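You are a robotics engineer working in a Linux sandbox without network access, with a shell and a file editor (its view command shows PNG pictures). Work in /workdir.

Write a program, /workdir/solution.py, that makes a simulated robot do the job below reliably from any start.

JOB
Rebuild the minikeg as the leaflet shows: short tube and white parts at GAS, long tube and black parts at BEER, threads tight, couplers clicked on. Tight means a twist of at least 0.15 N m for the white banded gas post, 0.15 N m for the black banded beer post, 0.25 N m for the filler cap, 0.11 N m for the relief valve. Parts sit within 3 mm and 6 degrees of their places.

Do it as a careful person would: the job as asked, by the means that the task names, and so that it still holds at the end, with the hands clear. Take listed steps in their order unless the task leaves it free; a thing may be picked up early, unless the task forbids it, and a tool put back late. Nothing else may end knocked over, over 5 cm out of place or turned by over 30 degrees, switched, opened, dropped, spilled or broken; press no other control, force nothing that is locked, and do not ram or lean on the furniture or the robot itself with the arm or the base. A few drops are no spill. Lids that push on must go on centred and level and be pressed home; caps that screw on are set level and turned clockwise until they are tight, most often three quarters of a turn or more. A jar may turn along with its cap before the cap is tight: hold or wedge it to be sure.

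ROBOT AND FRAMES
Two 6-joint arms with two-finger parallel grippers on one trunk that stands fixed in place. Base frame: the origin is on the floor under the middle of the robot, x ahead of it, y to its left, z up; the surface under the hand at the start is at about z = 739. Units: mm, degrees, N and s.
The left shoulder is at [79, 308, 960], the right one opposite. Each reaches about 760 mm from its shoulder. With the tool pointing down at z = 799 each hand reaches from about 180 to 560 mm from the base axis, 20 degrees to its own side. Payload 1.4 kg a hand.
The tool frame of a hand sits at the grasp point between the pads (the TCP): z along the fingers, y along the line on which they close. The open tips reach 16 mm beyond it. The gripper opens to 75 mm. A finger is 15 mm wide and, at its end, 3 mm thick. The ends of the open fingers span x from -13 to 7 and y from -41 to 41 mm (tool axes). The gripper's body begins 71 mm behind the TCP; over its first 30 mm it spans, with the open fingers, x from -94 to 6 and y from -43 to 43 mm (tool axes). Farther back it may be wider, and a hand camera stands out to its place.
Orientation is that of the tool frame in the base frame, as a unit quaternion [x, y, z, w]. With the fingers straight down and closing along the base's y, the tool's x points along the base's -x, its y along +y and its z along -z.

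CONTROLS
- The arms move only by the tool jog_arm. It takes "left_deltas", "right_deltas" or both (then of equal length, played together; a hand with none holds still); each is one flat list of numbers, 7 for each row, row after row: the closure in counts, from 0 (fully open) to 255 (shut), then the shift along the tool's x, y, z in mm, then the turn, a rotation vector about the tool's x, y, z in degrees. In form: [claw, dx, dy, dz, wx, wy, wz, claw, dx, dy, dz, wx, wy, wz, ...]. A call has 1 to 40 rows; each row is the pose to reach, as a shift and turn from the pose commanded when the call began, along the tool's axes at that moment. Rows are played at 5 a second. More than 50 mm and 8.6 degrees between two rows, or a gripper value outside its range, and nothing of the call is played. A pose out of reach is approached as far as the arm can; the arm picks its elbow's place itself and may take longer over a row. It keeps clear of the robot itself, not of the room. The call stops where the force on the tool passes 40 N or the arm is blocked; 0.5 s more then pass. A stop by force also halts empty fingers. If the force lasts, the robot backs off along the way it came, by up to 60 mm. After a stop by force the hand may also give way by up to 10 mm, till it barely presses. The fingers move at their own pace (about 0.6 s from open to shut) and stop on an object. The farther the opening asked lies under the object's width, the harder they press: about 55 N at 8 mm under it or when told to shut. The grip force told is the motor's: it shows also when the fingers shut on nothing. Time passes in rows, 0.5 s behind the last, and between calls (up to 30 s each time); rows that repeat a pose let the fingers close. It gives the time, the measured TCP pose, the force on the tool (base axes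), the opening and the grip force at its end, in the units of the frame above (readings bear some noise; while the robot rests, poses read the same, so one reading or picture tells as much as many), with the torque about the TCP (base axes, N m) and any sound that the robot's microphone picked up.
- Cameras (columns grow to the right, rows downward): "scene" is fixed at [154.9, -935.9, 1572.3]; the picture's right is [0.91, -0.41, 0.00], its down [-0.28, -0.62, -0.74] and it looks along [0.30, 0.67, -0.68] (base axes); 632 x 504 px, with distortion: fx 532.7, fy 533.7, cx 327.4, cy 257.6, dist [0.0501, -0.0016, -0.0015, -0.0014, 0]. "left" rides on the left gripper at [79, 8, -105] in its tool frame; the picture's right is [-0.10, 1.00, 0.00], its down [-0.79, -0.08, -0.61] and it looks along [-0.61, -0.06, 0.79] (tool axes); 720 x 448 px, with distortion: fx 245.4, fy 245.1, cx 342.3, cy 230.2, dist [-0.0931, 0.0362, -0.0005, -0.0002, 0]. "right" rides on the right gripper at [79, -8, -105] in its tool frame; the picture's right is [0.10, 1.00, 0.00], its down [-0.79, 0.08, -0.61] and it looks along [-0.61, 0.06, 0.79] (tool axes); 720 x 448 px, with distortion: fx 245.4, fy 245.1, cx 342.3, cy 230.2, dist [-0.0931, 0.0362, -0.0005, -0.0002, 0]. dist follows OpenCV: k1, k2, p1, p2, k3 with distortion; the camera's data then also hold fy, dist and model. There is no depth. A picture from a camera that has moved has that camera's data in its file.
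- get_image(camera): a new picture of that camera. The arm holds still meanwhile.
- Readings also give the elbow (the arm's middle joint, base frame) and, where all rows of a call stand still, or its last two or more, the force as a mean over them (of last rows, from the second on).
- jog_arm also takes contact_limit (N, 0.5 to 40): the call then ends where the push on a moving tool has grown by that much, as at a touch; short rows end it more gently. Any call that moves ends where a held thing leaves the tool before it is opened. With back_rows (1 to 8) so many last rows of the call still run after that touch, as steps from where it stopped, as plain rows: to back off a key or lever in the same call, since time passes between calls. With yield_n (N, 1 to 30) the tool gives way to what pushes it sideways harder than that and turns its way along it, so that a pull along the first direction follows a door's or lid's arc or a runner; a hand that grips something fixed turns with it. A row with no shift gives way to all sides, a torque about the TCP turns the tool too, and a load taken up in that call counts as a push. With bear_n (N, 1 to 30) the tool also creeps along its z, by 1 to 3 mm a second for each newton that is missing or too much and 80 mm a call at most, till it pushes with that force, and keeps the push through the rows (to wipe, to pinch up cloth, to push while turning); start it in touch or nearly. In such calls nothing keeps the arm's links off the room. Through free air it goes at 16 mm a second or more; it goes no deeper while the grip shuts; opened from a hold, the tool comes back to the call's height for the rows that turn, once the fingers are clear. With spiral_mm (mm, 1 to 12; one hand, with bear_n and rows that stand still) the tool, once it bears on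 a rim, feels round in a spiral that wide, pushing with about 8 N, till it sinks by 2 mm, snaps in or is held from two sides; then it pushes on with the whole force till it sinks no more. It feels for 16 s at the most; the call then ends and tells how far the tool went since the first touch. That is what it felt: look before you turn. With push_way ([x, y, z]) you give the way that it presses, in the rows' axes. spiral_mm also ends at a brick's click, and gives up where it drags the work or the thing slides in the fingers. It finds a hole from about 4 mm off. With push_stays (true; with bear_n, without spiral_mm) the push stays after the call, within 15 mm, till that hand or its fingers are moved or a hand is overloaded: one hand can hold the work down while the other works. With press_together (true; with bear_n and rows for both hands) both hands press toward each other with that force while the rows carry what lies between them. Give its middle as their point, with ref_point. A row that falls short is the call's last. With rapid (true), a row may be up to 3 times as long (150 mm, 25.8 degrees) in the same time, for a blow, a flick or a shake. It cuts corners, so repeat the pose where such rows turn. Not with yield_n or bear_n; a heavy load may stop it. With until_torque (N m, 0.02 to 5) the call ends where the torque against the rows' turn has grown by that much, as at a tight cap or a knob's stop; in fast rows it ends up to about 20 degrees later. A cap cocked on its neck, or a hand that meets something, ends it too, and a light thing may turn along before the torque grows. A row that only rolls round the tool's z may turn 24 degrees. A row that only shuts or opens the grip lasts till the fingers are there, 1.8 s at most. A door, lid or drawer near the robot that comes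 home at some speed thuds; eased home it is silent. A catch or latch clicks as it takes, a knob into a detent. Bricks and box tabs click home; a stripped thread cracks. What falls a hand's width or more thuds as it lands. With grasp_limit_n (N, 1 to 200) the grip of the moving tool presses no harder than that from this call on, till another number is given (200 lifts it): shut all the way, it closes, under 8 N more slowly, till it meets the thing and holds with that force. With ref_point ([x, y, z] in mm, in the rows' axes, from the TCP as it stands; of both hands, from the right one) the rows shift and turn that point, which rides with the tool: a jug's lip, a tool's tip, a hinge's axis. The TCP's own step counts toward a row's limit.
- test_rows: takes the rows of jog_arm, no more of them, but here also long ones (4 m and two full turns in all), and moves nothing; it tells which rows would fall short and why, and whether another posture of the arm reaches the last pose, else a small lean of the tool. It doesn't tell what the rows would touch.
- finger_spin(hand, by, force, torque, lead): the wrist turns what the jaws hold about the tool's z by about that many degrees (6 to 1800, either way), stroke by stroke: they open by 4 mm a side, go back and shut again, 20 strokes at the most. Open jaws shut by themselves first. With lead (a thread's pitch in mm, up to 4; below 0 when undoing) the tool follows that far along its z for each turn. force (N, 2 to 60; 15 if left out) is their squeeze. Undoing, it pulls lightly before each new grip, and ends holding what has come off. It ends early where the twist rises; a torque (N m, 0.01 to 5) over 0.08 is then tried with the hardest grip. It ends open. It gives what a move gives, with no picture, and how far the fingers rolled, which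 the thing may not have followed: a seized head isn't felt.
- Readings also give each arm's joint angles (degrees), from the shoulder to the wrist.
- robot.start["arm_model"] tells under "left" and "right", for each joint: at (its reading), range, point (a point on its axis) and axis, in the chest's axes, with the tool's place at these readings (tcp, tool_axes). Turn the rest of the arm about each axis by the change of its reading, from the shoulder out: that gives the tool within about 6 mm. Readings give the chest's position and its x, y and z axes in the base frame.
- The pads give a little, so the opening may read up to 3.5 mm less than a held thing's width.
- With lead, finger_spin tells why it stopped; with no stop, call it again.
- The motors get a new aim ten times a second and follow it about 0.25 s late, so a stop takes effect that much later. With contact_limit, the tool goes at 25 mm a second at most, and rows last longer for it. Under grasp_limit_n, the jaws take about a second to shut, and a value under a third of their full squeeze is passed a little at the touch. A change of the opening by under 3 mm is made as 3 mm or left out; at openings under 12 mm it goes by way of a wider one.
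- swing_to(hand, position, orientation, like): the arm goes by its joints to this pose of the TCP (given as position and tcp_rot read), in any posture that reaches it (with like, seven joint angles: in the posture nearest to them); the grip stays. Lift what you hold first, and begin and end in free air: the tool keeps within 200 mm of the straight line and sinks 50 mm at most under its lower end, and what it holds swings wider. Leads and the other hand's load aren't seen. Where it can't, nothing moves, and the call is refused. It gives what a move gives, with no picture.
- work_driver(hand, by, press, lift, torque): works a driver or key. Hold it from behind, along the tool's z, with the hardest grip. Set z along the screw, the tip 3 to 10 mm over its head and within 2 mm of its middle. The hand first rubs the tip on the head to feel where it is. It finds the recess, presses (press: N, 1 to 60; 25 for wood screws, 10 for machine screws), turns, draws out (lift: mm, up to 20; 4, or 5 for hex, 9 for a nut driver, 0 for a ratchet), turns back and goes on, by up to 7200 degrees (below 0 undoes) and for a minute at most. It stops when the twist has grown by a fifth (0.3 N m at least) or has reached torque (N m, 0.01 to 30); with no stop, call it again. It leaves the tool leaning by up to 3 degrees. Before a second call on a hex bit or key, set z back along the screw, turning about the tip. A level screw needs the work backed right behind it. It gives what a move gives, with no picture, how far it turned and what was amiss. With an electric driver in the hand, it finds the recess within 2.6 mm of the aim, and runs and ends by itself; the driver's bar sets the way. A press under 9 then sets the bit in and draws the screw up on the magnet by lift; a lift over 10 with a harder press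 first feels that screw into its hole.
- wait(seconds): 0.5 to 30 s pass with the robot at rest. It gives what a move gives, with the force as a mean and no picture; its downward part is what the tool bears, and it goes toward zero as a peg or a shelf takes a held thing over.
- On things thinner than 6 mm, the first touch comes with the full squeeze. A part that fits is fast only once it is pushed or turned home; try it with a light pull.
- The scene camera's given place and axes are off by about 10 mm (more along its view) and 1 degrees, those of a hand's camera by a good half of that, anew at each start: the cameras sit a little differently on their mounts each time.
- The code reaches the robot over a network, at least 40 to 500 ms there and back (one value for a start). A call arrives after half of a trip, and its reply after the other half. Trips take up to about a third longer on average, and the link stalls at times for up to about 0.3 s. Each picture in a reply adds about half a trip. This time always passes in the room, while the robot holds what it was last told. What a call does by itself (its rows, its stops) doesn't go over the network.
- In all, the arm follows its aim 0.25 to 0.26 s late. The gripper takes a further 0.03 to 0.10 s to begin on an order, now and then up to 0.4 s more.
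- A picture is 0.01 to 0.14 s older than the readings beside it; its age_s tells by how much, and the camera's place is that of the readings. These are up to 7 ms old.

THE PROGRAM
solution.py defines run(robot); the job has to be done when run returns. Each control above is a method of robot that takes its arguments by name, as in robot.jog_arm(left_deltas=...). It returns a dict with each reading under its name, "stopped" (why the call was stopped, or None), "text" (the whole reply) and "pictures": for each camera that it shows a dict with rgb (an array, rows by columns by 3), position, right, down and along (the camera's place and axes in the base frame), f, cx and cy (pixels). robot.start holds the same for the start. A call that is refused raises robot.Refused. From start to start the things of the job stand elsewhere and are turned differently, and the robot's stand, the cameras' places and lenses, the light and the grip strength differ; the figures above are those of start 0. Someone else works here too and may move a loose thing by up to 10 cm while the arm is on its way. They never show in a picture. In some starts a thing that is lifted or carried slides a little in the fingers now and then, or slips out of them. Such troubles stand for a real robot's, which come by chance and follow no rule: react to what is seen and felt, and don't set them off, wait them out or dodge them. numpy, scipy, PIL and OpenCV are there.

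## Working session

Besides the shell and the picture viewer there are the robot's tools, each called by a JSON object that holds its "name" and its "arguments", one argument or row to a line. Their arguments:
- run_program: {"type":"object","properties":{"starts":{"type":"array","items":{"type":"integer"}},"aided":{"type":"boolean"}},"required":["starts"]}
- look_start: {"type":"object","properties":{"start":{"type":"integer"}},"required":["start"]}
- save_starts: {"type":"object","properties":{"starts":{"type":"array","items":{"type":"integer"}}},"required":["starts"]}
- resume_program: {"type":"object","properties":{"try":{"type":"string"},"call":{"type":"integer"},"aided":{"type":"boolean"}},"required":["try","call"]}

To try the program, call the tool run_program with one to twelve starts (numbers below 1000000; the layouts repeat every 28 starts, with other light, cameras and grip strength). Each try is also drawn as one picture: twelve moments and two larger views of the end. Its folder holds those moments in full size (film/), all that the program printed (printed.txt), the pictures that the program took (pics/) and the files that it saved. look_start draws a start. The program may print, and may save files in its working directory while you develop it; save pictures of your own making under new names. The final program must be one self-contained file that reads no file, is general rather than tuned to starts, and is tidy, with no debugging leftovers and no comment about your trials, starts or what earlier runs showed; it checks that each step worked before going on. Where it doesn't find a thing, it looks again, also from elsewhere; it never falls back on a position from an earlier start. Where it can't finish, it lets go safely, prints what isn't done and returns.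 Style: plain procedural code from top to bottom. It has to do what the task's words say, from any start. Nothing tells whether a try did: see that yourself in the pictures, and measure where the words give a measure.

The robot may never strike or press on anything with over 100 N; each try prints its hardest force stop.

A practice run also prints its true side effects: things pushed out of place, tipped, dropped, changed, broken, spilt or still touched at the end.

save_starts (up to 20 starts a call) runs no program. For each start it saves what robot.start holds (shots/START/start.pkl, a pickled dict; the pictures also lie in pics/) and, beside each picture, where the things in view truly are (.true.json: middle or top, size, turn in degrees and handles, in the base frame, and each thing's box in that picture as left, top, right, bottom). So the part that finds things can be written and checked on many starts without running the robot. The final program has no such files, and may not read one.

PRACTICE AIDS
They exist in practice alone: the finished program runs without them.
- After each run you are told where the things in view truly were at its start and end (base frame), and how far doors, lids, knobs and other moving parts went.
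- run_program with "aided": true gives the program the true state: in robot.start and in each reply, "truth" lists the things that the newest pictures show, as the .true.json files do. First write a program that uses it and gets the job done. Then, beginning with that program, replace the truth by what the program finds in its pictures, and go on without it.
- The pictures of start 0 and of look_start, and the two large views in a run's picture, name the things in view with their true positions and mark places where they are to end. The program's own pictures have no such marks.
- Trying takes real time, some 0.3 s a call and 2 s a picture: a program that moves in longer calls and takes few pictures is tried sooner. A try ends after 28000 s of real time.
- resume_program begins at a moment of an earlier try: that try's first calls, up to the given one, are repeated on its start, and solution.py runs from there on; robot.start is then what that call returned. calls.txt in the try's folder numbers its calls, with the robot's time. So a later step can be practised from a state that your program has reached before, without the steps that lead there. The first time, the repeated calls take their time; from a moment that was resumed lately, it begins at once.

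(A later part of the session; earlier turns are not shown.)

```bash
cd /workdir && cat src/60_survey.py src/90_job.py; cat dev/mk.sh dev/m9.py dev/m10.py dev/harness.py
```

```text
# ---------------------------------------------------------------- looking round

first_views = {}


def viewpoints(hand, target, distances, count, tilts=(-25, 45), space=30, aside=25, more_things=()):
    """Free postures from which the hand's camera shows the target clear of its own fingers."""
    things, found = surroundings(hand) + list(more_things), []
    for _ in range(100 * count):
        R = aimed(heading(target - ARM_BASE[hand]) + RANDOM.uniform(-110, 110), RANDOM.uniform(*tilts), RANDOM.uniform(-25, 25))
        sight = R @ ry(-RANDOM.uniform(10, 22)) @ rx(RANDOM.uniform(-aside, aside))[:, 2]
        q = joints_for(hand, pose(R, target - RANDOM.uniform(*distances) * sight - R @ mount(hand)[:3, 3]), 10)
        if q is not None and clearance(hand, q, things, 75) > space:
            found.append(q)
            if len(found) == count:
                break
    return found


def imagined(hand, q):
    """The view that the hand would have in that posture."""
    view = dict(first_views[hand], q={hand: q, OTHER[hand]: arms[OTHER[hand]]["q"]}, gap={side: gap(side) for side in HANDS})
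    return dict(place_view(view, 3.0), cylinders=keg_cylinders(keg["pose"]))


def views_from(hand, postures):
    """Views from those of the postures that the arm gets to, the nearest first."""
    views, postures = [], list(postures)
    while postures:
        try:
            travel(hand, postures.pop(np.abs(np.array(postures) - arms[hand]["q"]).max(1).argmin()))
            views.append(look(hand))
        except Trouble as trouble:
            note("  no view", trouble)
            continue
    return views


def find_keg(views):
    """Finds the keg in these views, or else by looking from other places."""
    lid = bench_z() + LID_HEIGHT
    for attempt in range(12):
        for view in views:
            fit = search_keg(view, lid)
            if keg_seen(fit):
                return pose(rz(heading(fit["pose"][:3, 0])), np.r_[fit["pose"][:2, 3], lid])
        hand = HANDS[attempt % 2]
        park(OTHER[hand])
        target = np.array([RANDOM.uniform(250, 500), RANDOM.uniform(-200, 100), lid])
        views = views_from(hand, viewpoints(hand, target, (280, 380), 1)) + [look("scene")]
    raise Trouble("the keg isn't to be seen")


def sight_keg(view):
    """Adds what a view shows of the keg to the calibration, though the camera may look many degrees aside; tells whether it could."""
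    swings = sorted(corners(range(-12, 13, 4), range(-12, 13, 4), [0]), key=norm)
    guesses = [view["camera"] @ from_step(np.r_[0, 0, 0, swing]) @ inverse(view["camera"]) @ keg["pose"] for swing in swings]
    for guess in guesses[:1] + [search_keg(view, keg["pose"][2, 3])["pose"]] + guesses[1:]:
        fit = fit_keg(view, guess, [15, 15, 15, 4, 4, 4], (20, 8, 3, 2))
        if keg_seen(fit):
            note_keg(view, fit_keg(view, fit["pose"], [15, 15, 15, 4, 4, 4], (8, 3, 2)))
            calibrate()
            return True
    return False


def calibrate_hand(hand):
    """Looks at the keg in postures that differ as much as they can."""
    park(OTHER[hand])
    views, visited, good = [], [arms[hand]["q"]], 0
    for _ in range(14):
        obstacles["leeway"] = (keg["pose"], np.array([KEG_RADIUS, NECK_HEIGHT]) + 25 / (1 + good) ** 2)
        choices = viewpoints(hand, keg["pose"][:3, 3], (190, 300), 40)
        visited.append(max(choices, key=lambda q: norm((q - visited) * [2, 1, 1, 1, 1.5, 0.5]).min() - 0.1 * np.abs(q - visited[-1]).max()))
        for view in views_from(hand, visited[-1:]):
            views.append(view)
            if len(views) < 5:
                note_fingers(view)
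            good += sight_keg(view)
        if good == 7:
            return views
    raise Trouble("the %s camera doesn't make out the keg" % hand)


def relocate_keg():
    """Finds the keg anew with the free hands if there are signs that it has moved."""
    guess, steps = keg["pose"], []
    for hand in [hand for hand in HANDS if keg["doubted"] and not arms[hand]["held"]] * 4:
        park(OTHER[hand])
        set_jaws(hand, 75)
        obstacles["unseen"] = (shift((500, 0, bench_z() + 45)), (900, 1500, 100))
        views = views_from(hand, viewpoints(hand, guess[:3, 3], (250, 330), 2, (-25, 20)))
        del obstacles["unseen"]
        for view in views:
            fit = max(fit_keg(view, guess, [15, 15, 4, 1, 1, 8], (20, 8, 3, 2)), search_keg(view, guess[2, 3]), key=lambda fit: fit["match"])
            if keg_seen(fit):
                guess = fit["pose"]
                steps.append(to_step(inverse(keg["pose"]) @ guess))
        if len(steps) >= 4:
            note("RELOCATE", np.median(steps, axis=0))
            keg.update(pose=keg["pose"] @ from_step(np.median(steps, axis=0) * [1, 1, 0, 0, 0, 1]), doubted=False)
            return


def sight_worth(view, points, uv):
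    """How near, from how high up and how far inside its frame the view has each point, from 0 to 1."""
    way = view["camera"][:3, 3] - points
    distance, inside = norm(way), np.minimum(uv, view["rgb"].shape[1::-1] - uv).min(-1)
    return np.clip((520 - distance) / 200, 0, 1) * np.clip(way[..., 2] / distance * 4 - 1.6, 0, 1) * np.clip(inside / 40, 0, 1)


def coverage(view, points):
    return sight_worth(view, points, pixels(view, points)) * visible(view, points)


def sweep(hand, views):
    """Takes as many more views as are needed to see this hand's half of the bench well."""
    points = corners(np.arange(160, 760, 40), -MIRROR[hand] * np.arange(-40, 560, 40) - 60, [bench_z() + 10])
    points = points[norm(points[:, :2] - keg["pose"][:2, 3]) > KEG_RADIUS + 15]
    lacking = 2.0 - sum(coverage(place_view(view), points) for view in views)
    choices = [q for point in points[RANDOM.permutation(len(points))[:120]] for q in viewpoints(hand, point, (280, 420), 1)]
    shown = np.array([coverage(imagined(hand, q), points) for q in choices])
    eyes = np.array([(tool_at(hand, q) @ mount(hand))[:3, 3] for q in choices])
    chosen = []
    while choices and len(chosen) < 8:
        gain = (np.maximum(lacking, 0) ** 2 - np.maximum(lacking - shown, 0) ** 2).sum(1)
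        if gain.max() < 6:
            break
        chosen.append(choices[gain.argmax()])
        lacking = lacking - shown[gain.argmax()]
        shown *= np.minimum(norm(eyes - eyes[gain.argmax()]) / 100, 1)[:, None]
    return views_from(hand, chosen)


def look_round(robot):
    """Calibrates both arms against the keg and gives the views taken on the way."""
    robot_link["robot"] = robot
    take_readings(robot.start)
    obstacles["left wall"] = (shift(Y * (max(500, hand_points(tool("left"), 75)[:, 1].max()) + WALL[1])), WALL)
    for hand in HANDS:
        unfold(hand)
    for name in HANDS + ("scene",):
        first_views[name] = look(name)
    for hand in HANDS:
        note_fingers(first_views[hand])
    keg["pose"] = find_keg([first_views[name] for name in ("scene",) + HANDS])
    views = calibrate_hand("right") + calibrate_hand("left")
    del obstacles["leeway"]
    views = [dict(place_view(view), cylinders=keg_cylinders(keg["pose"])) for view in views]
    obstacles["bench"] = (shift((500, 0, bench_z() - 100)), (900, 1500, 100))
    for hand in HANDS:
        learn_tints(hand, views)
    return views


# ---------------------------------------------------------------- the job

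# The parts in the leaflet's order, each with its place on the lid.
PLACES = {"short tube": GAS, "long tube": BEER, "gas poppet": GAS, "beer poppet": BEER, "gas post": GAS, "beer post": BEER,
          "ring": NECK, "cap": NECK, "valve": NECK, "gas coupler": GAS, "beer coupler": BEER}
# The twist in N m at which each thread is tight.
TWISTS = {"gas post": 0.15, "beer post": 0.15, "cap": 0.25, "valve": 0.11}


def clear_hands():
    """Gets both hands empty and out of the way."""
    for hand in HANDS:
        arms[hand]["held"] = dict(arms[hand]["held"], width=gap(hand)) if arms[hand]["held"] and gap(hand) > 2.5 else None
        relax(hand)
    for hand in sorted(HANDS, key=lambda hand: arms[hand]["held"] is not None):
        if not arms[hand]["held"]:
            set_jaws(hand, gap(hand) + SLACK)
        if clearance(hand, arms[hand]["q"], surroundings(hand), gap(hand)) < 20 and straight(hand, tool(hand), backed(tool(hand))):
            glide(hand, backed(tool(hand)))
        if arms[hand]["held"]:
            put_away(hand)
        park(hand)


def locate(name, remaining):
    """Sees to it that the part is on the map, and lays the ring elsewhere if the part may lie inside it."""
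    relocate_keg()
    if name not in parts:
        find_on_lid(name)
    if name not in parts:
        survey(remaining, [])
    if "poppet" in name and "ring" in (neighbours(name, 8) if name in parts else parts):
        move_aside("ring")
        survey(remaining, [])
    if name not in parts:
        raise Trouble("the %s isn't to be seen" % name)


def set_in_place(name, remaining):
    """Brings a loose part from wherever it is to its place on the keg."""
    kind, place = kind_of(name), PLACES[name]
    heights, sunk = HEIGHTS[kind], "tube" in kind
    locate(name, remaining)
    hand = fetch(name, on_keg(place, heights["mouth"]))
    insert(hand, place)
    T = inspect(kind, place, [heights["rest"], heights["mouth"]], 1 if sunk else 4)
    if T is None and not sunk:
        raise Trouble("the %s hasn't stayed in its place" % name)
    if T is not None and T[2, 3] > on_keg(place, heights["mouth"] - 2.5)[2, 3]:
        put_down_on_map(name, kind, T)
        raise Trouble("the %s sits too high" % name)


def make_fast(name, attempt):
    """Screws or clicks on a part that rests in its place."""
    kind, place = kind_of(name), PLACES[name]
    rest, seat = HEIGHTS[kind]["rest"], HEIGHTS[kind]["seat"]
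    keg["doubted"] |= attempt > 0
    relocate_keg()
    if kind in TWISTS and not screw_down(kind, on_keg(place, rest), TWISTS[kind]):
        raise Trouble("the %s doesn't get tight" % name)
    if "coupler" in kind and not press_home(kind, on_keg(place, rest), attempt % 2):
        raise Trouble("the %s doesn't click" % name)
    T = inspect(kind, place, [seat, rest]) if kind in TWISTS else None
    if T is not None and T[2, 3] > on_keg(place, seat + 3)[2, 3]:
        raise Trouble("the %s isn't all the way down" % name)


def with_retries(count, action):
    for attempt in range(count):
        try:
            if attempt:
                clear_hands()
            return action(attempt)
        except Exception as trouble:
            note("TROUBLE", trouble, *[] if isinstance(trouble, Trouble) else [traceback.format_exc()])
            print("Setback:", trouble)
            if attempt == count - 1:
                raise


def rebuild(remaining):
    while remaining:
        name = remaining[0]
        with_retries(6, lambda attempt: set_in_place(name, remaining))
        checkpoint("in " + name)
        with_retries(3, lambda attempt: make_fast(name, attempt))
        keg["fitted"].append((kind_of(name), PLACES[name], HEIGHTS[kind_of(name)]["seat"]))
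        remaining.pop(0)
        checkpoint(name)


def run(robot):
    remaining = list(PLACES)
    try:
        views = look_round(robot)
        with_retries(3, lambda attempt: survey(remaining, views))
        views.clear()
        checkpoint("survey")
        check_map()
        rebuild(remaining)
    except Exception as trouble:
        note("GIVE UP", traceback.format_exc())
        print("Giving up:", trouble)
    try:
        clear_hands()
    except Trouble as trouble:
        print("The hands aren't parked:", trouble)
    print("Not done: " + ", ".join(remaining) if remaining else "The keg is rebuilt.")
#!/bin/bash
# usage: mk.sh main.py
cd /workdir; cat src/*.py dev/harness.py $1 > solution.py; python3 -m py_compile solution.py && wc -l solution.py
def main(robot): job(robot)
def main(robot):
    restore('/workdir/runs/049_start208/ck_ring.pkl',robot); LOG['n']=477
    for h in HANDS: arms[h].update(q=None,held=None,claw=0)
    take_readings(robot.start)
    for h in HANDS: lose_aim(h); set_jaws(h,75)
    remaining=NAMES[7:]; take_off_map('cap'); survey(remaining,[])
    note('cap',middle_of('cap',parts['cap']['pose']),parts['cap']['pose'][:3,2])
    ways=ways_to_take('cap',parts['cap']['pose'],zip((-115,-120)))
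    best=min([best_move('cap',ways,resting('cap',(340,-230),y,156)) for y in range(0,360,20)],key=lambda w:w['cost']); note('flip',best['cost'],best['style'])
    pick_up('cap',best); set_down(best['hand'],best['goal']); take_off_map('cap'); checkpoint('flipped')
    survey(remaining,[]); note('cap',middle_of('cap',parts['cap']['pose']),parts['cap']['pose'][:3,2])
    rebuild(remaining); clear_hands()

# ================= dev harness
import pickle, time, os, traceback, copy
np.set_printoptions(precision=2, suppress=True, linewidth=170)
LOG = dict(views=[], calls=[], notes=[], n=0)
class Proxy:
    def __init__(s, robot): s.r = robot; s.start = robot.start; s.Refused = robot.Refused
    def __getattr__(s, name):
        def f(**kw):
            LOG['n'] += 1
            r = getattr(s.r, name)(**kw)
            if r.get('truth'): LOG['truth'] = r['truth']
            LOG['calls'].append(dict(n=LOG['n'], name=name, kw={k: (v if 'deltas' not in k else len(v) // 7) for k, v in kw.items()}, r={k: v for k, v in r.items() if k != 'pictures'}, aim={h: arms[h]['aim'] for h in HANDS}))
            return r
        return f
_look = look
def look(name):
    v = _look(name)
    v['n'] = LOG['n']; v['truth'] = LOG.get('truth')
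    LOG['views'].append(dict({k: x for k, x in v.items() if k not in ('rgb', 'hulls')}, errors=copy.deepcopy(errors), keg=copy.deepcopy(keg), held={h: copy.deepcopy(arms[h]['held']) for h in HANDS}))
    return v
def note(*a):
    t = '%4d %6.1f ' % (LOG['n'], robot_link['readings']['clock']) + ' '.join(('%.2f' % x) if isinstance(x, float) else str(x) for x in a)
    open('notes.txt', 'a').write(t + '\n')
STATE = ('errors', 'keg', 'sightings', 'arms', 'obstacles', 'parts', 'progress', 'first_views', 'tints', 'room')
def checkpoint(tag):
    st = {k: globals()[k] for k in STATE if k in globals()}
    st['first_views'] = {k: dict(v, rgb=np.zeros(v['rgb'].shape[:2] + (0,))) for k, v in first_views.items()}
    pickle.dump((LOG['n'], st), open('ck_%s.pkl' % tag, 'wb')); note('CHECKPOINT', tag)
    pickle.dump(LOG, open('log.pkl', 'wb'))
def restore(path, robot=None):
    n, st = pickle.load(open(path, 'rb'))
    for k, v in st.items():
        g = globals()[k]; g.clear(); (g.update if isinstance(g, dict) else g.extend)(v)
    LOG['n'] = n
    if robot is not None:
        robot_link['robot'] = robot
        robot_link['readings'] = [c['r'] for c in pickle.load(open(os.path.dirname(path) + '/log.pkl', 'rb'))['calls'] if c['n'] <= n and 'clock' in c['r']][-1]
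job=run
def run(robot):
    t0 = time.process_time(); t1 = time.time()
    try:
        main(Proxy(robot))
    except Exception:
        print(traceback.format_exc()[-1500:])
    checkpoint('end')
    import resource; print('cpu %.0f real %.0f calls %d MB %d' % (time.process_time() - t0, time.time() - t1, LOG['n'], resource.getrusage(0).ru_maxrss/1024))
KIND={'short gas tube':'short tube','long beer tube':'long tube','poppet valve':'poppet','white banded gas post':'gas post','black banded beer post':'beer post','sealing ring':'ring','filler cap':'cap','relief valve':'valve','gas coupler':'gas coupler','beer coupler':'beer coupler'}
def truth_frame(th):
    k=[t for t in th if t['name']=='minikeg'][0]
    return inverse(pose(rz(k['yaw']),np.array(k['centre'])+[0,0,LID_HEIGHT-75]))
def map_from_truth(views):
    th={}
    for c in LOG['calls']:
        for t in c['r'].get('truth') or []: th[t['name'],tuple(np.round(np.array(t['centre'])/8)) if 'poppet' in t['name'] else 0]=t
    th=list(th.values()); F=keg['pose']@truth_frame(th)
    for t in th:
        if t['name'] in KIND:
            k=KIND[t['name']]; mk=lambda yaw: F@pose(rz(yaw)@ry(t['tilt']),t['centre'])@shift(-Z*length_of(k)/2)
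            T=mk(t['yaw'])
            if t['tilt']>45 and k in ('valve','poppet','short tube'):
                vs=sorted(views,key=lambda v:-coverage(v,middle_of(k,T)+corners((-20,20),(-20,20),[0])).min())[:4]
                T=max([fit_part(vs,k,mk(y),[1.5,1.5,1,1,1,6],(4,2)) for y in range(0,360,15)],key=lambda f:f['match'])['pose']
            put_down_on_map(k+('2' if k in parts else ''),k,T)
        elif t['name']!='minikeg': obstacles[t['name']]=(F@pose(rz(t['yaw']),t['centre']),np.array(t['size'])/2)
    del obstacles['unseen'],obstacles['beyond']
    obstacles['bench']=(shift((500,0,bench_z()-100)),(900,1500,100))
def tell(*kinds):
    th=LOG.get('truth')
    if not th: return
    if not [t for t in th if t['name']=='minikeg']: return note('no keg in truth')
    F=truth_frame(th)
    for t in th:
        if KIND.get(t['name']) in kinds and norm(apply(F,t['centre'])[:2])<85: note('TRUTH',t['name'],apply(F,t['centre'])-Z*length_of(KIND[t['name']])/2,'tilt',t['tilt'],'yaw',t['yaw'])
        if t['name']=='minikeg' and 'keg' in kinds: note('TRUTH keg',t['centre'],t['yaw'])
def sounds(r): return [l for l in r['text'].split('\n') if not l.startswith(('left','right','chest','clock','stopped'))]
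def peek(hand,*kind): look(hand); tell(*kind)
def where(hand,place,tag=''):
    P=inverse(on_keg(place,0))@tool(hand)@arms[hand]['held']['grip']; r=robot_link['readings']
    note(tag,'tip',P[:3,3],'axis',np.degrees(P[:2,2]),'F',r[hand+'_force'],'w',gap(hand),r['stopped'],sounds(r))
_search_part=search_part
def search_part(views,kind,T,spread,pivot=None):
    f=_search_part(views,kind,T,spread,pivot)
    LOG.setdefault('fits',[]).append(dict(n=LOG['n'],views=[(v['n'],v['camera']) for v in views],kind=kind,start=T,spread=spread,pivot=pivot,fit=dict(pose=f[0],match=f[1])))
    return f
def versus(kind,P):
    th=LOG.get('truth')
    if not th or not [t for t in th if t['name']=='minikeg']: return
    F=truth_frame(th); P=inverse(keg['pose'])@P; m=middle_of(kind,P)
    ts=[t for t in th if KIND.get(t['name'])==kind]
    if ts:
        t=min(ts,key=lambda t:norm(apply(F,t['centre'])-m)); note('  versus',kind,'end',P[:3,3],'tilt %.0f/%d'%(angle(P[:3,2],Z),t['tilt']),'err',m-apply(F,t['centre']))
NAMES=['short tube','long tube','gas poppet','beer poppet','gas post','beer post','ring','cap','valve','gas coupler','beer coupler']
def check_map():
    if 'truth' not in LOG: return
    th={}
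    for c in LOG['calls']:
        for t in c['r'].get('truth') or []: th[t['name'],tuple(np.round(np.array(t['centre'])/8)) if 'poppet' in t['name'] else 0]=t
    th=list(th.values()); F=keg['pose']@truth_frame(th)
    o=['%s %.0f'%(n[:7],min(norm(apply(F,t['centre'])-middle_of(p['kind'],p['pose'])) for t in th if KIND.get(t['name'])==p['kind'])) for n,p in parts.items()]
    note('MAP',*o)
```

```bash
cd /workdir && cat src/50_motion.py src/35_parts.py
```

```text
# ---------------------------------------------------------------- keeping clear of things

class Trouble(Exception):
    """A step didn't go as planned."""


robot_link = dict(robot=None, readings=None)
arms = {hand: dict(q=None, play=np.zeros(6), aim=None, sure=True, claw=0, held=None, way=[]) for hand in HANDS}
# Things to keep clear of, by name: a pose and half sizes, (radius, height) of a cylinder or (x, y, z) of a box.
PLATFORM, WALL = (shift((30, 0, 830)), (130, 480, 30)), (2000, 2000, 2000)
obstacles = {"platform": PLATFORM, "trunk": (shift((-60, 0, 1200)), (110, 400)),
             "bench": (shift((500, 0, 650)), (900, 1500, 100)), "unseen": (shift((500, 0, 790)), (900, 1500, 100)),
             "back wall": (shift(X * (600 + WALL[0])), WALL), "next bench": (shift(-Y * (760 + WALL[1])), WALL)}
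# The room's frame lies at the bench's front left corner.
room = {}
NOMINAL_BENCH, BENCH_SIZE, ARM_MARGIN = 739.0, (750, 1290), 12.0
# The robot itself keeps its hands this far from the platform.
PLATFORM_GUARD = 9.0


def surface_points(piece, spacing):
    hull = ConvexHull(piece)
    weights = np.array([(a, b, 24 - a - b) for a in range(25) for b in range(25 - a)]) / 24
    points = np.vstack([piece[hull.vertices]] + [weights @ piece[face] for face in hull.simplices])
    first = np.unique(np.floor(points / spacing), axis=0, return_index=True)[1]
    return np.vstack([piece[hull.vertices], points[first]])


HAND_POINTS = np.vstack([np.c_[points, np.full(len(points), side)] for side, piece in HAND_PIECES
                         for points in [surface_points(piece, 6 if piece[:, 2].max() > 0 else 16)]])


def tool(hand):
    return tool_at(hand, arms[hand]["q"] + arms[hand]["play"])


def gap(hand):
    return robot_link["readings"][hand + "_gripper_width"]


def fits_jaws(hand, width):
    return -4.5 < gap(hand) - width < 3.5


def bench_z():
    return NOMINAL_BENCH if keg["pose"] is None else keg["pose"][2, 3] - LID_HEIGHT


def from_edge(points):
    """How far these points lie inside the bench's edges."""
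    local = apply(inverse(room["corner"]), points)[..., :2] * [1, -1]
    return np.minimum(local, BENCH_SIZE - local).min(-1)


def arm_balls(hand, q):
    """Rows of middle and radius that cover an arm as far as its wrist."""
    _, points, axes = chain(hand, true_joints(hand, q, errors[hand]))
    middles = np.vstack([np.linspace(points[1], points[2], 7)[1:], np.linspace(points[2], points[3], 7), points[4], points[4] - 55 * axes[4]])
    return np.c_[middles, np.r_[np.full(6, 45), np.full(7, 58), 42, 42]]


def hand_points(T, opening):
    return apply(T, HAND_POINTS[:, :3] + np.outer(HAND_POINTS[:, 3], Y * opening / 2))


def distance_to(obstacle, points):
    T, half = obstacle
    local = np.abs((points - T[:3, 3]) @ T[:3, :3])
    excess = (local if len(half) == 3 else np.c_[np.hypot(local[:, 0], local[:, 1]), local[:, 2]]) - half
    return norm(np.maximum(excess, 0)) + np.minimum(excess.max(1), 0)


def surroundings(hand, ignore=(), other_arm=True):
    """All that the hand has to keep clear of."""
    things = [obstacle for name, obstacle in obstacles.items() if name not in ignore]
    things += [(shift(ARM_BASE[side] - 20 * Z), (55, 55)) for side in HANDS if side != hand]
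    if keg["pose"] is not None:
        things += [(T @ shift(Z * ((low + high) / 2 + 3 * (high > 0))), (radius, (high - low) / 2)) for T, radius, low, high in keg_cylinders(keg["pose"])]
    return things + arm_shapes(OTHER[hand], arms[OTHER[hand]]["q"]) if other_arm else things


def arm_shapes(hand, q):
    T, held = tool_at(hand, q), arms[hand]["held"]
    shapes = [(shift(ball[:3]), (ball[3] + ARM_MARGIN, ball[3] + ARM_MARGIN)) for ball in arm_balls(hand, q)]
    for side, piece in HAND_PIECES:
        shapes.append((T @ shift((piece.max(0) + piece.min(0) + Y * side * gap(hand)) / 2), np.ptp(piece, axis=0) / 2 + ARM_MARGIN))
    return shapes + ([bounds(held["kind"], T @ held["grip"])] if held else [])


def clearance(hand, q, things, opening, load=None):
    """The least distance of the arm, the hand and a load's balls from the things."""
    T, arm = tool_at(hand, q), arm_balls(hand, q)
    groups = [np.c_[hand_points(T, opening), np.zeros(len(HAND_POINTS))], arm[3:]]
    if load is not None:
        groups.append(np.c_[apply(T, load[:, :3]), load[:, 3]])
    own = np.vstack([arm[:5], np.r_[ARM_BASE[hand] - 20 * Z, 65]])
    least = min(60.0, (norm(groups[0][::4, None, :3] - own[:, :3]) - own[:, 3]).min())
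    if groups[0][:, 0].min() < 240:
        allowed = distance_to(PLATFORM, hand_points(forward(hand, q), opening)).min() - PLATFORM_GUARD
        least = min(least, allowed, 4 * allowed)
    middles, sizes = np.array([T[:3, 3] for T, _ in things]), np.array([sum(h * h for h in half) ** 0.5 for _, half in things])
    for balls in groups:
        middle = balls[:, :3].mean(0)
        far = norm(middles - middle) - sizes - (norm(balls[:, :3] - middle) + balls[:, 3]).max()
        for k in np.argsort(far):
            if far[k] < least:
                least = min(least, (distance_to(things[k], balls[:, :3]) - balls[:, 3]).min())
    return least


def plan_way(hand, goal):
    """Corner points in joint space of a free way to the goal."""
    start, held = arms[hand]["q"], arms[hand]["held"]
    things, load = surroundings(hand), balls_of(held["kind"], held["grip"]) if held else None
    ends = [(forward(hand, q)[:3, 3], clearance(hand, q, things, gap(hand), load) - 2) for q in (start, goal)]

    def space(q):
        place, least = forward(hand, q)[:3, 3], clearance(hand, q, things, gap(hand), load)
        return max(least, 4) if least > min([25.0] + [first + 0.15 * max(norm(place - end) - 15, 0) for end, first in ends]) else 0

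    def free(a, b):
        length, share = np.abs(b - a) @ [9, 9, 7, 4, 3, 2] + 1, 0.0
        while share < 1:
            step = space(a + share * (b - a))
            if not step:
                return False
            share += step / length
        return True

    def lifted(q):
        T = shift(Z * RANDOM.uniform(0, 90)) @ tool_at(hand, q) @ shift(-Z * max(0, RANDOM.uniform(-60, 60)))
        return [via for via in [joints_for(hand, T, 3)] if via is not None and RANDOM.random() < 0.7]

    for boldness in np.r_[0, np.linspace(0.01, 1.5, 500)]:
        way = [start, goal]
        if boldness:
            way_back = arms[hand]["way"][-2::-1][:RANDOM.integers(1, 6)] if RANDOM.random() < 0.3 * boldness else []
            first, last = [start] + (way_back or lifted(start)), lifted(goal) + [goal]
            shares = np.sort(RANDOM.beta(0.7, 0.7, RANDOM.integers(3)))[:, None]
            lifts = RANDOM.uniform(0, 30, (len(shares), 2)) @ [[0, -1, 0, 0.7, 0, 0], [0, 0, -1, 0.7, 0, 0]]
            vias = first[-1] + shares * (last[0] - first[-1]) + boldness ** 0.5 * lifts + boldness ** 2 * RANDOM.normal(0, [8, 6, 12, 15, 15, 15], lifts.shape)
            way = first + list(np.clip(vias, JOINT_MIN + 5, JOINT_MAX - 5)) + last
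        legs = list(zip(way, way[1:]))
        if all(space(a + share * (b - a)) for share in (0.5, 1, 0.2, 0.8) for a, b in legs) and all(free(a, b) for a, b in legs):
            return way
    raise Trouble("no free way for the %s arm" % hand)


# ---------------------------------------------------------------- moving

# How far each joint trails its aim through friction, and how far the link trails the motor, in degrees.
FRICTION = np.array([0.22, 0.65, 0.6, 0.48, 0.42, 0.35])
PLAY = np.array([0.14, 0.06, 0.0, 0.0, 0.06, 0.04])
# The torque of each motor in N m for a degree that it trails.
STIFFNESS = np.array([1.4, 1.4, 1.4, 0.175, 0.175, 0.175])
PARKED = {"left": np.array([20, -20, 95, 76, 0, 0.0]), "right": np.array([-45, -20, 95, 76, 0, 0.0])}


def take_readings(readings):
    robot_link["readings"] = readings
    for hand, arm in arms.items():
        q = read_joints(hand, readings)
        if arm["q"] is None:
            arm["aim"] = q
        else:
            arm["play"] = np.clip(arm["play"] - 0.5 * (q - arm["q"]), -PLAY, PLAY)
        arm["q"] = q
    return readings


def call(control, **arguments):
    robot = robot_link["robot"]
    try:
        return take_readings(getattr(robot, control)(**arguments))
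    except robot.Refused as refusal:
        raise Trouble("refused: %s" % refusal)


def look(name):
    picture = robot_link["robot"].get_image(camera=name)["pictures"][name]
    view = make_view(name, picture, {hand: arms[hand]["q"] + arms[hand]["play"] for hand in HANDS}, {hand: gap(hand) for hand in HANDS})
    view["cylinders"] = [] if keg["pose"] is None else keg_cylinders(keg["pose"])
    return view


def lose_aim(hand):
    """The robot has changed the arm's aim by itself; it lies near where the arm is."""
    arms[hand].update(aim=arms[hand]["q"], sure=False)


def send(hand, aims, **options):
    """Plays joint aims as rows, with more rows put between those that lie too far apart."""
    arm = arms[hand]
    rows, last = [], arm["aim"]
    limits = np.array([48, 8.3]) * (3 if options.get("rapid") else 1)
    for aim in aims:
        step = to_step(inverse(forward(hand, last)) @ forward(hand, aim))
        rows += list(np.linspace(last, aim, int(max(norm(step.reshape(2, 3)) / limits)) + 2)[1:])
        last = aim
    for first in range(0, len(rows), 40):
        back = inverse(forward(hand, arm["aim"]))
        deltas = np.ravel([np.r_[arm["claw"], to_step(back @ forward(hand, q))] for q in rows[first:first + 40]])
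        reply = call("jog_arm", **{hand + "_deltas": deltas.tolist()}, **options)
        arm["aim"] = rows[first:first + 40][-1]
        if "out of reach" in reply["text"]:
            reply["stopped"] = "out of reach"
        if reply["stopped"]:
            lose_aim(hand)
            break
    if arm["held"] and not fits_jaws(hand, arm["held"]["width"]):
        raise Trouble("the %s slipped out" % arm["held"]["name"])
    return reply


def follow(hand, path, free=True, **options):
    """Leads the joints along a path, aiming ahead of each by its friction."""
    arm = arms[hand]
    lead, aims = arm["aim"] - arm["q"], []
    for before, q in zip([arm["q"]] + list(path), path):
        pace = np.tanh(np.abs(q - before) / 0.12)
        lead = (1 - pace) * 0.7 * lead + pace * np.sign(q - before) * FRICTION
        aims.append(q + lead)
    reply = send(hand, aims + aims[-1:], **options)
    if free and not reply["stopped"]:
        surprise = arm["q"] + lead - arm["aim"]
        arm["aim"] = arm["aim"] + surprise - np.clip((0.8 if arm["sure"] else 0.3) * surprise, -1.5 * FRICTION, 1.5 * FRICTION)
        arm["sure"] = True
    return reply


def eased(count):
    """Shares of a way, in steps of at most 1 / count, that begin and end slowly."""
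    n = int(np.ceil(count + 1.5))
    steps = np.minimum(1, np.minimum(np.arange(1, n + 1) / 2, np.arange(n, 0, -1) / 3))
    return np.cumsum(steps) / steps.sum()


def travel(hand, goal):
    """Takes the arm through free air to these joint angles."""
    for _ in range(3):
        way = arms[hand]["way"] = plan_way(hand, goal)
        fine = np.vstack([np.linspace(a, b, 12) for a, b in zip(way, way[1:])])
        poses = [forward(hand, q) for q in fine]
        steps = np.array([norm(to_step(inverse(a) @ b).reshape(2, 3)) for a, b in zip(poses, poses[1:])])
        rows = np.r_[0, np.cumsum((steps / ([40, 12] if arms[hand]["held"] else [55, 18])).max(1))]
        path = np.array([np.interp(eased(rows[-1]) * rows[-1], rows, joint) for joint in fine.T]).T
        reply = follow(hand, path, rapid=True)
        if reply["stopped"]:
            raise Trouble("stopped on the way: %s" % reply["stopped"])
        if np.abs(arms[hand]["q"] - goal).max() < 4:
            return
    raise Trouble("the %s arm doesn't get there" % hand)


def travel_to_any(hand, goals):
    """Takes the arm to one of the first of these postures that it can get to."""
    for index in (0, 1, 2, 4, 7, 11, 17, 25, 40):
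        try:
            if index < len(goals):
                return travel(hand, goals[index])
        except Trouble:
            note("  no way to", index)
            continue
    raise Trouble("the %s arm finds no place to look from" % hand)


def straight(hand, A, B, speed=60.0, margin=2.0):
    """Joint angles row by row along the straight way between two tool poses, or None."""
    step = to_step(inverse(A) @ B)
    path = [joints_for(hand, A @ from_step(step * share), margin) for share in eased(max(norm(step[:3]) * 5 / speed, norm(step[3:]) / 7))]
    return None if any(q is None for q in path) else path


def glide(hand, T, speed=60.0, **options):
    """Moves the tool straight to T."""
    path = straight(hand, tool(hand), T, speed)
    if path is None:
        raise Trouble("out of reach for the %s arm" % hand)
    play = np.clip(arms[hand]["play"] - 0.5 * (path[-1] - arms[hand]["q"]), -PLAY, PLAY)
    return follow(hand, [q - play for q in path], **options)


def settle(hand, point, target, tolerance=0.5, tries=8, vertical=0.3):
    """Nudges shoulder and wrist till a point of the tool is at the target or is held up; gives the miss, in which height counts less."""
    arm, used, weights = arms[hand], [1, 3, 4], np.array([1, 1, vertical])
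    for attempt in range(tries + 1):
        here = apply(tool(hand), point)
        miss, lead = (target - here) * weights, arm["aim"] - arm["q"]
        if attempt == tries or norm(miss) < tolerance * (1 + 0.1 * attempt) or np.any(np.abs(lead) > 3.2 * FRICTION):
            return norm(miss)
        _, points, axes = chain(hand, arm["q"])
        J = (np.radians(np.cross(axes, here - points)) * weights).T[:, used]
        change = np.zeros(6)
        change[used] = np.linalg.solve(J.T @ J + np.diag([1.5, 0.2, 0.2]), J.T @ miss)
        ahead = np.sign(change) * np.maximum(np.sign(change) * lead, 0.55 * FRICTION)
        aim = arm["q"] + np.where(np.abs(change) > 0.06, ahead + 0.8 * change, 0.7 * lead)
        send(hand, [aim, aim])


def relax(hand):
    """Takes away the push of an arm that is held up."""
    if np.any(np.abs(arms[hand]["aim"] - arms[hand]["q"]) > 2.5 * FRICTION):
        send(hand, [arms[hand]["q"]] * 2)


def set_jaws(hand, opening, **options):
    arms[hand]["claw"] = float(np.clip(255 * (1 - opening / 75), 0, 255))
    return send(hand, [arms[hand]["aim"]], **options)


def aimed(yaw, tilt=0.0, lean=0.0):
    """A tool attitude: straight down with the camera looking toward yaw, then fingers swung that way by tilt and aside by lean."""
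    return rz(yaw) @ ry(180 - tilt) @ rx(lean)


def unfold(hand):
    """Draws the hand's camera out from under the shoulder of an arm that is folded up."""
    q = arms[hand]["q"]
    if q[1] < JOINT_MIN[1] + 5:
        follow(hand, np.linspace(q, q + [0, 25, -8, -28, 0, 0], 8)[1:])
        park(hand)


def park(hand):
    """Takes the arm to its own side; the other arm goes first if it is in the way."""
    if np.abs(arms[hand]["q"] - PARKED[hand]).max() > 4:
        try:
            travel(hand, PARKED[hand])
        except Trouble:
            note("  park both")
            for side in (OTHER[hand], hand):
                travel(side, PARKED[side])

# ---------------------------------------------------------------- the parts' shapes

BENCH, STEEL, WHITE, BLACK, RED, BLUE, BRASS = range(7)


def tube_profile(length):
    return [(0, 3, STEEL), (0, 3.8, STEEL), (length - 2, 3.8, STEEL), (length - 2, 7, STEEL), (length, 7, STEEL), (length, 3.2, BLACK)]


def post_profile(colour):
    return [(0, 10, STEEL), (0, 12.9, STEEL), (19, 12.9, STEEL), (19, 11, colour), (25, 11, STEEL), (25, 9, STEEL),
            (39.5, 9, STEEL), (41, 7.5, STEEL), (41, 3.5, BLACK)]


def coupler_profile(colour):
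    return [(0, 10, colour), (0, 14.7, colour), (12, 14.7, colour), (12, 13, colour), (32, 13, colour), (39, 8.5, colour),
            (39, 5, STEEL), (43.5, 5, STEEL), (43.5, 3.7, STEEL), (59, 3.7, STEEL), (59, 0, STEEL)]


# Each part is turned round its z axis and mounted with z up. Rows: z, radius, and the material from there to the next row.
PROFILES = {kind: np.array(rows, float) for kind, rows in {
    "short tube": tube_profile(52), "long tube": tube_profile(130),
    "poppet": [(0, 0, STEEL), (0.4, 2, STEEL), (6, 2, STEEL), (6, 5.5, STEEL), (8.2, 5.5, STEEL), (8.2, 4.8, STEEL), (20, 4.8, RED),
               (20.5, 5.5, RED), (22.3, 5.5, RED), (22.8, 3, STEEL), (25.5, 3, STEEL), (27, 2, STEEL)],
    "gas post": post_profile(WHITE), "beer post": post_profile(BLACK),
    "ring": [(0, 22, RED), (0, 27.1, RED), (8, 27.1, RED), (8, 22, RED), (0, 22, BENCH)],
    "cap": [(0, 22, STEEL), (0, 26.8, STEEL), (22, 26.8, STEEL), (26, 26, STEEL), (28, 24, STEEL), (28, 5, BLACK)],
    "valve": [(0, 0, BRASS), (0.5, 3.9, BRASS), (8, 3.9, BRASS), (8, 10.4, BRASS), (23, 10.4, BRASS), (23, 8.1, BLUE), (29.5, 8.1, BLUE), (32, 5.5, BLUE)],
    "gas coupler": coupler_profile(WHITE), "beer coupler": coupler_profile(BLACK)}.items()}
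# The tilts at which each part can rest; the first is the one that it is put down in.
STANCES = {"short tube": (86.5, 0), "long tube": (88.5, 0), "poppet": (90, 0), "gas post": (90, 0), "beer post": (90, 0), "ring": (0,),
           "cap": (0, 92, 180), "valve": (90,), "gas coupler": (94, 0), "beer coupler": (94, 0)}
# Heights of a part's lower end over the lid: where it meets the top of what is fitted, where it meets the mouth that it enters,
# where it is safe to let go, how far it is led down, where it comes to rest, and where it sits when it is fast.
HEIGHTS = {kind: dict(zip(("top", "mouth", "safe", "led", "rest", "seat"), row)) for kind, row in {
    "short tube": (15, 15, 11, -35, -35, -35), "long tube": (15, 15, 11, -113, -113, -113), "poppet": (17, 17, 13.5, 7.5, 9.5, 9.5),
    "gas post": (38, 15, 17, 8, 4.5, 0), "beer post": (38, 15, 17, 8, 4.5, 0), "ring": (23, 23, 22, 18, 0, 0), "cap": (23, 23, 20, 12, 14, 8.5),
    "valve": (36.5, 36.5, 34, 29.5, 31, 28), "gas coupler": (41, 41, 38, 25, 27, 26), "beer coupler": (41, 41, 38, 25, 27, 26)}.items()}


def kind_of(name):
    return "poppet" if "poppet" in name else name


def length_of(kind):
    return PROFILES[kind][:, 0].max()


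def radius_of(kind):
    return PROFILES[kind][:, 1].max()


def middle_of(kind, T):
    return apply(T, Z * length_of(kind) / 2)


def bounds(kind, T):
    return T @ shift(Z * length_of(kind) / 2), (radius_of(kind), length_of(kind) / 2)


def skin(kind, spacing):
    """Rows of point, outward normal, area and material all over the part's surface."""
    rows, profile = [], PROFILES[kind]
    if kind != "ring":
        profile = np.vstack([(0, 0, BLACK), profile, profile[-1] * [1, 0, 1]])
    for (z0, r0, material), (z1, r1, _) in zip(profile, profile[1:]):
        length = np.hypot(z1 - z0, r1 - r0)
        count = int(np.ceil(length / spacing))
        for share in (np.arange(count) + 0.5) / max(count, 1):
            r, out = r0 + share * (r1 - r0), circle(1, spacing=spacing / max(r0, r1))[:, :3]
            area = np.full(len(out), length / count * 2 * np.pi * r / len(out))
            rows.append(np.c_[out * r + Z * (z0 + share * (z1 - z0)), unit(out * (z1 - z0) + Z * (r0 - r1)), area, 0 * area + material])
    return np.vstack(rows)


SKINS = {kind: skin(kind, 1.5 + radius_of(kind) / 6) for kind in PROFILES}


def balls_of(kind, T):
    points = apply(T, skin(kind, 7)[:, :3])
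    return np.c_[points, np.ones(len(points))]


def self_hidden(kind, points, eye):
    """Which of these points on the part its own body hides from the eye."""
    z, r, _ = PROFILES[kind].T
    way = eye - points + 1e-9
    share = np.c_[(z - points[:, 2:]) / way[:, 2:], -(points[:, :2] * way[:, :2]).sum(1) / (way[:, :2] ** 2).sum(1)]
    passing = norm(points[:, None, :2] + share[..., None] * way[:, None, :2])
    solid = np.c_[np.tile(r, (len(points), 1)), np.interp(points[:, 2] + share[:, -1] * way[:, 2], z[:z.argmax() + 1], r[:z.argmax() + 1], 0, 0)]
    return ((share > 1e-6) & (passing < solid - 0.3) & (passing > (r[0] + 0.3 if kind == "ring" else -1))).any(1)


def part_outline(kind):
    """Gives the function that tells the part's outline as seen from an eye in its own frame."""
    z, r, _ = PROFILES[kind].T
    normals = unit(np.c_[np.diff(z), -np.diff(r)])
    spacing = 1.0 + radius_of(kind) / 20
    rims = [circle(radius, Z * height, 0, spacing) for height, radius in zip(z, r)]

    def outline(eye):
        def facing(points, k):
            way = eye - points
            return normals[k, 0] * (unit(points[:, :2]) * way[:, :2]).sum(1) + normals[k, 1] * way[:, 2] > 0

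        rows = []
        for k, rim in enumerate(rims):
            sides = [facing(rim[:, :3], j) for j in (k - 1, k) if 0 <= j < len(normals)]
            if r[k] > 0:
                rows.append(rim[np.any(sides, axis=0)])
        for k, (out, up) in enumerate(normals):
            cosine = (r[k] - up * (eye[2] - z[k]) / max(out, 1e-6)) / (norm(eye[:2]) + 1e-6)
            for side in (-1, 1) if out > 0.1 and abs(cosine) < 1 else ():
                way = rz(heading(eye) + side * np.degrees(np.arccos(cosine)))[:, 0]
                rows.append(line(way * r[k] + Z * z[k], way * r[k + 1] + Z * z[k + 1], 0, spacing))
        rows = np.vstack(rows)
        return rows[~self_hidden(kind, rows[:, :3], eye)]
    return outline
```

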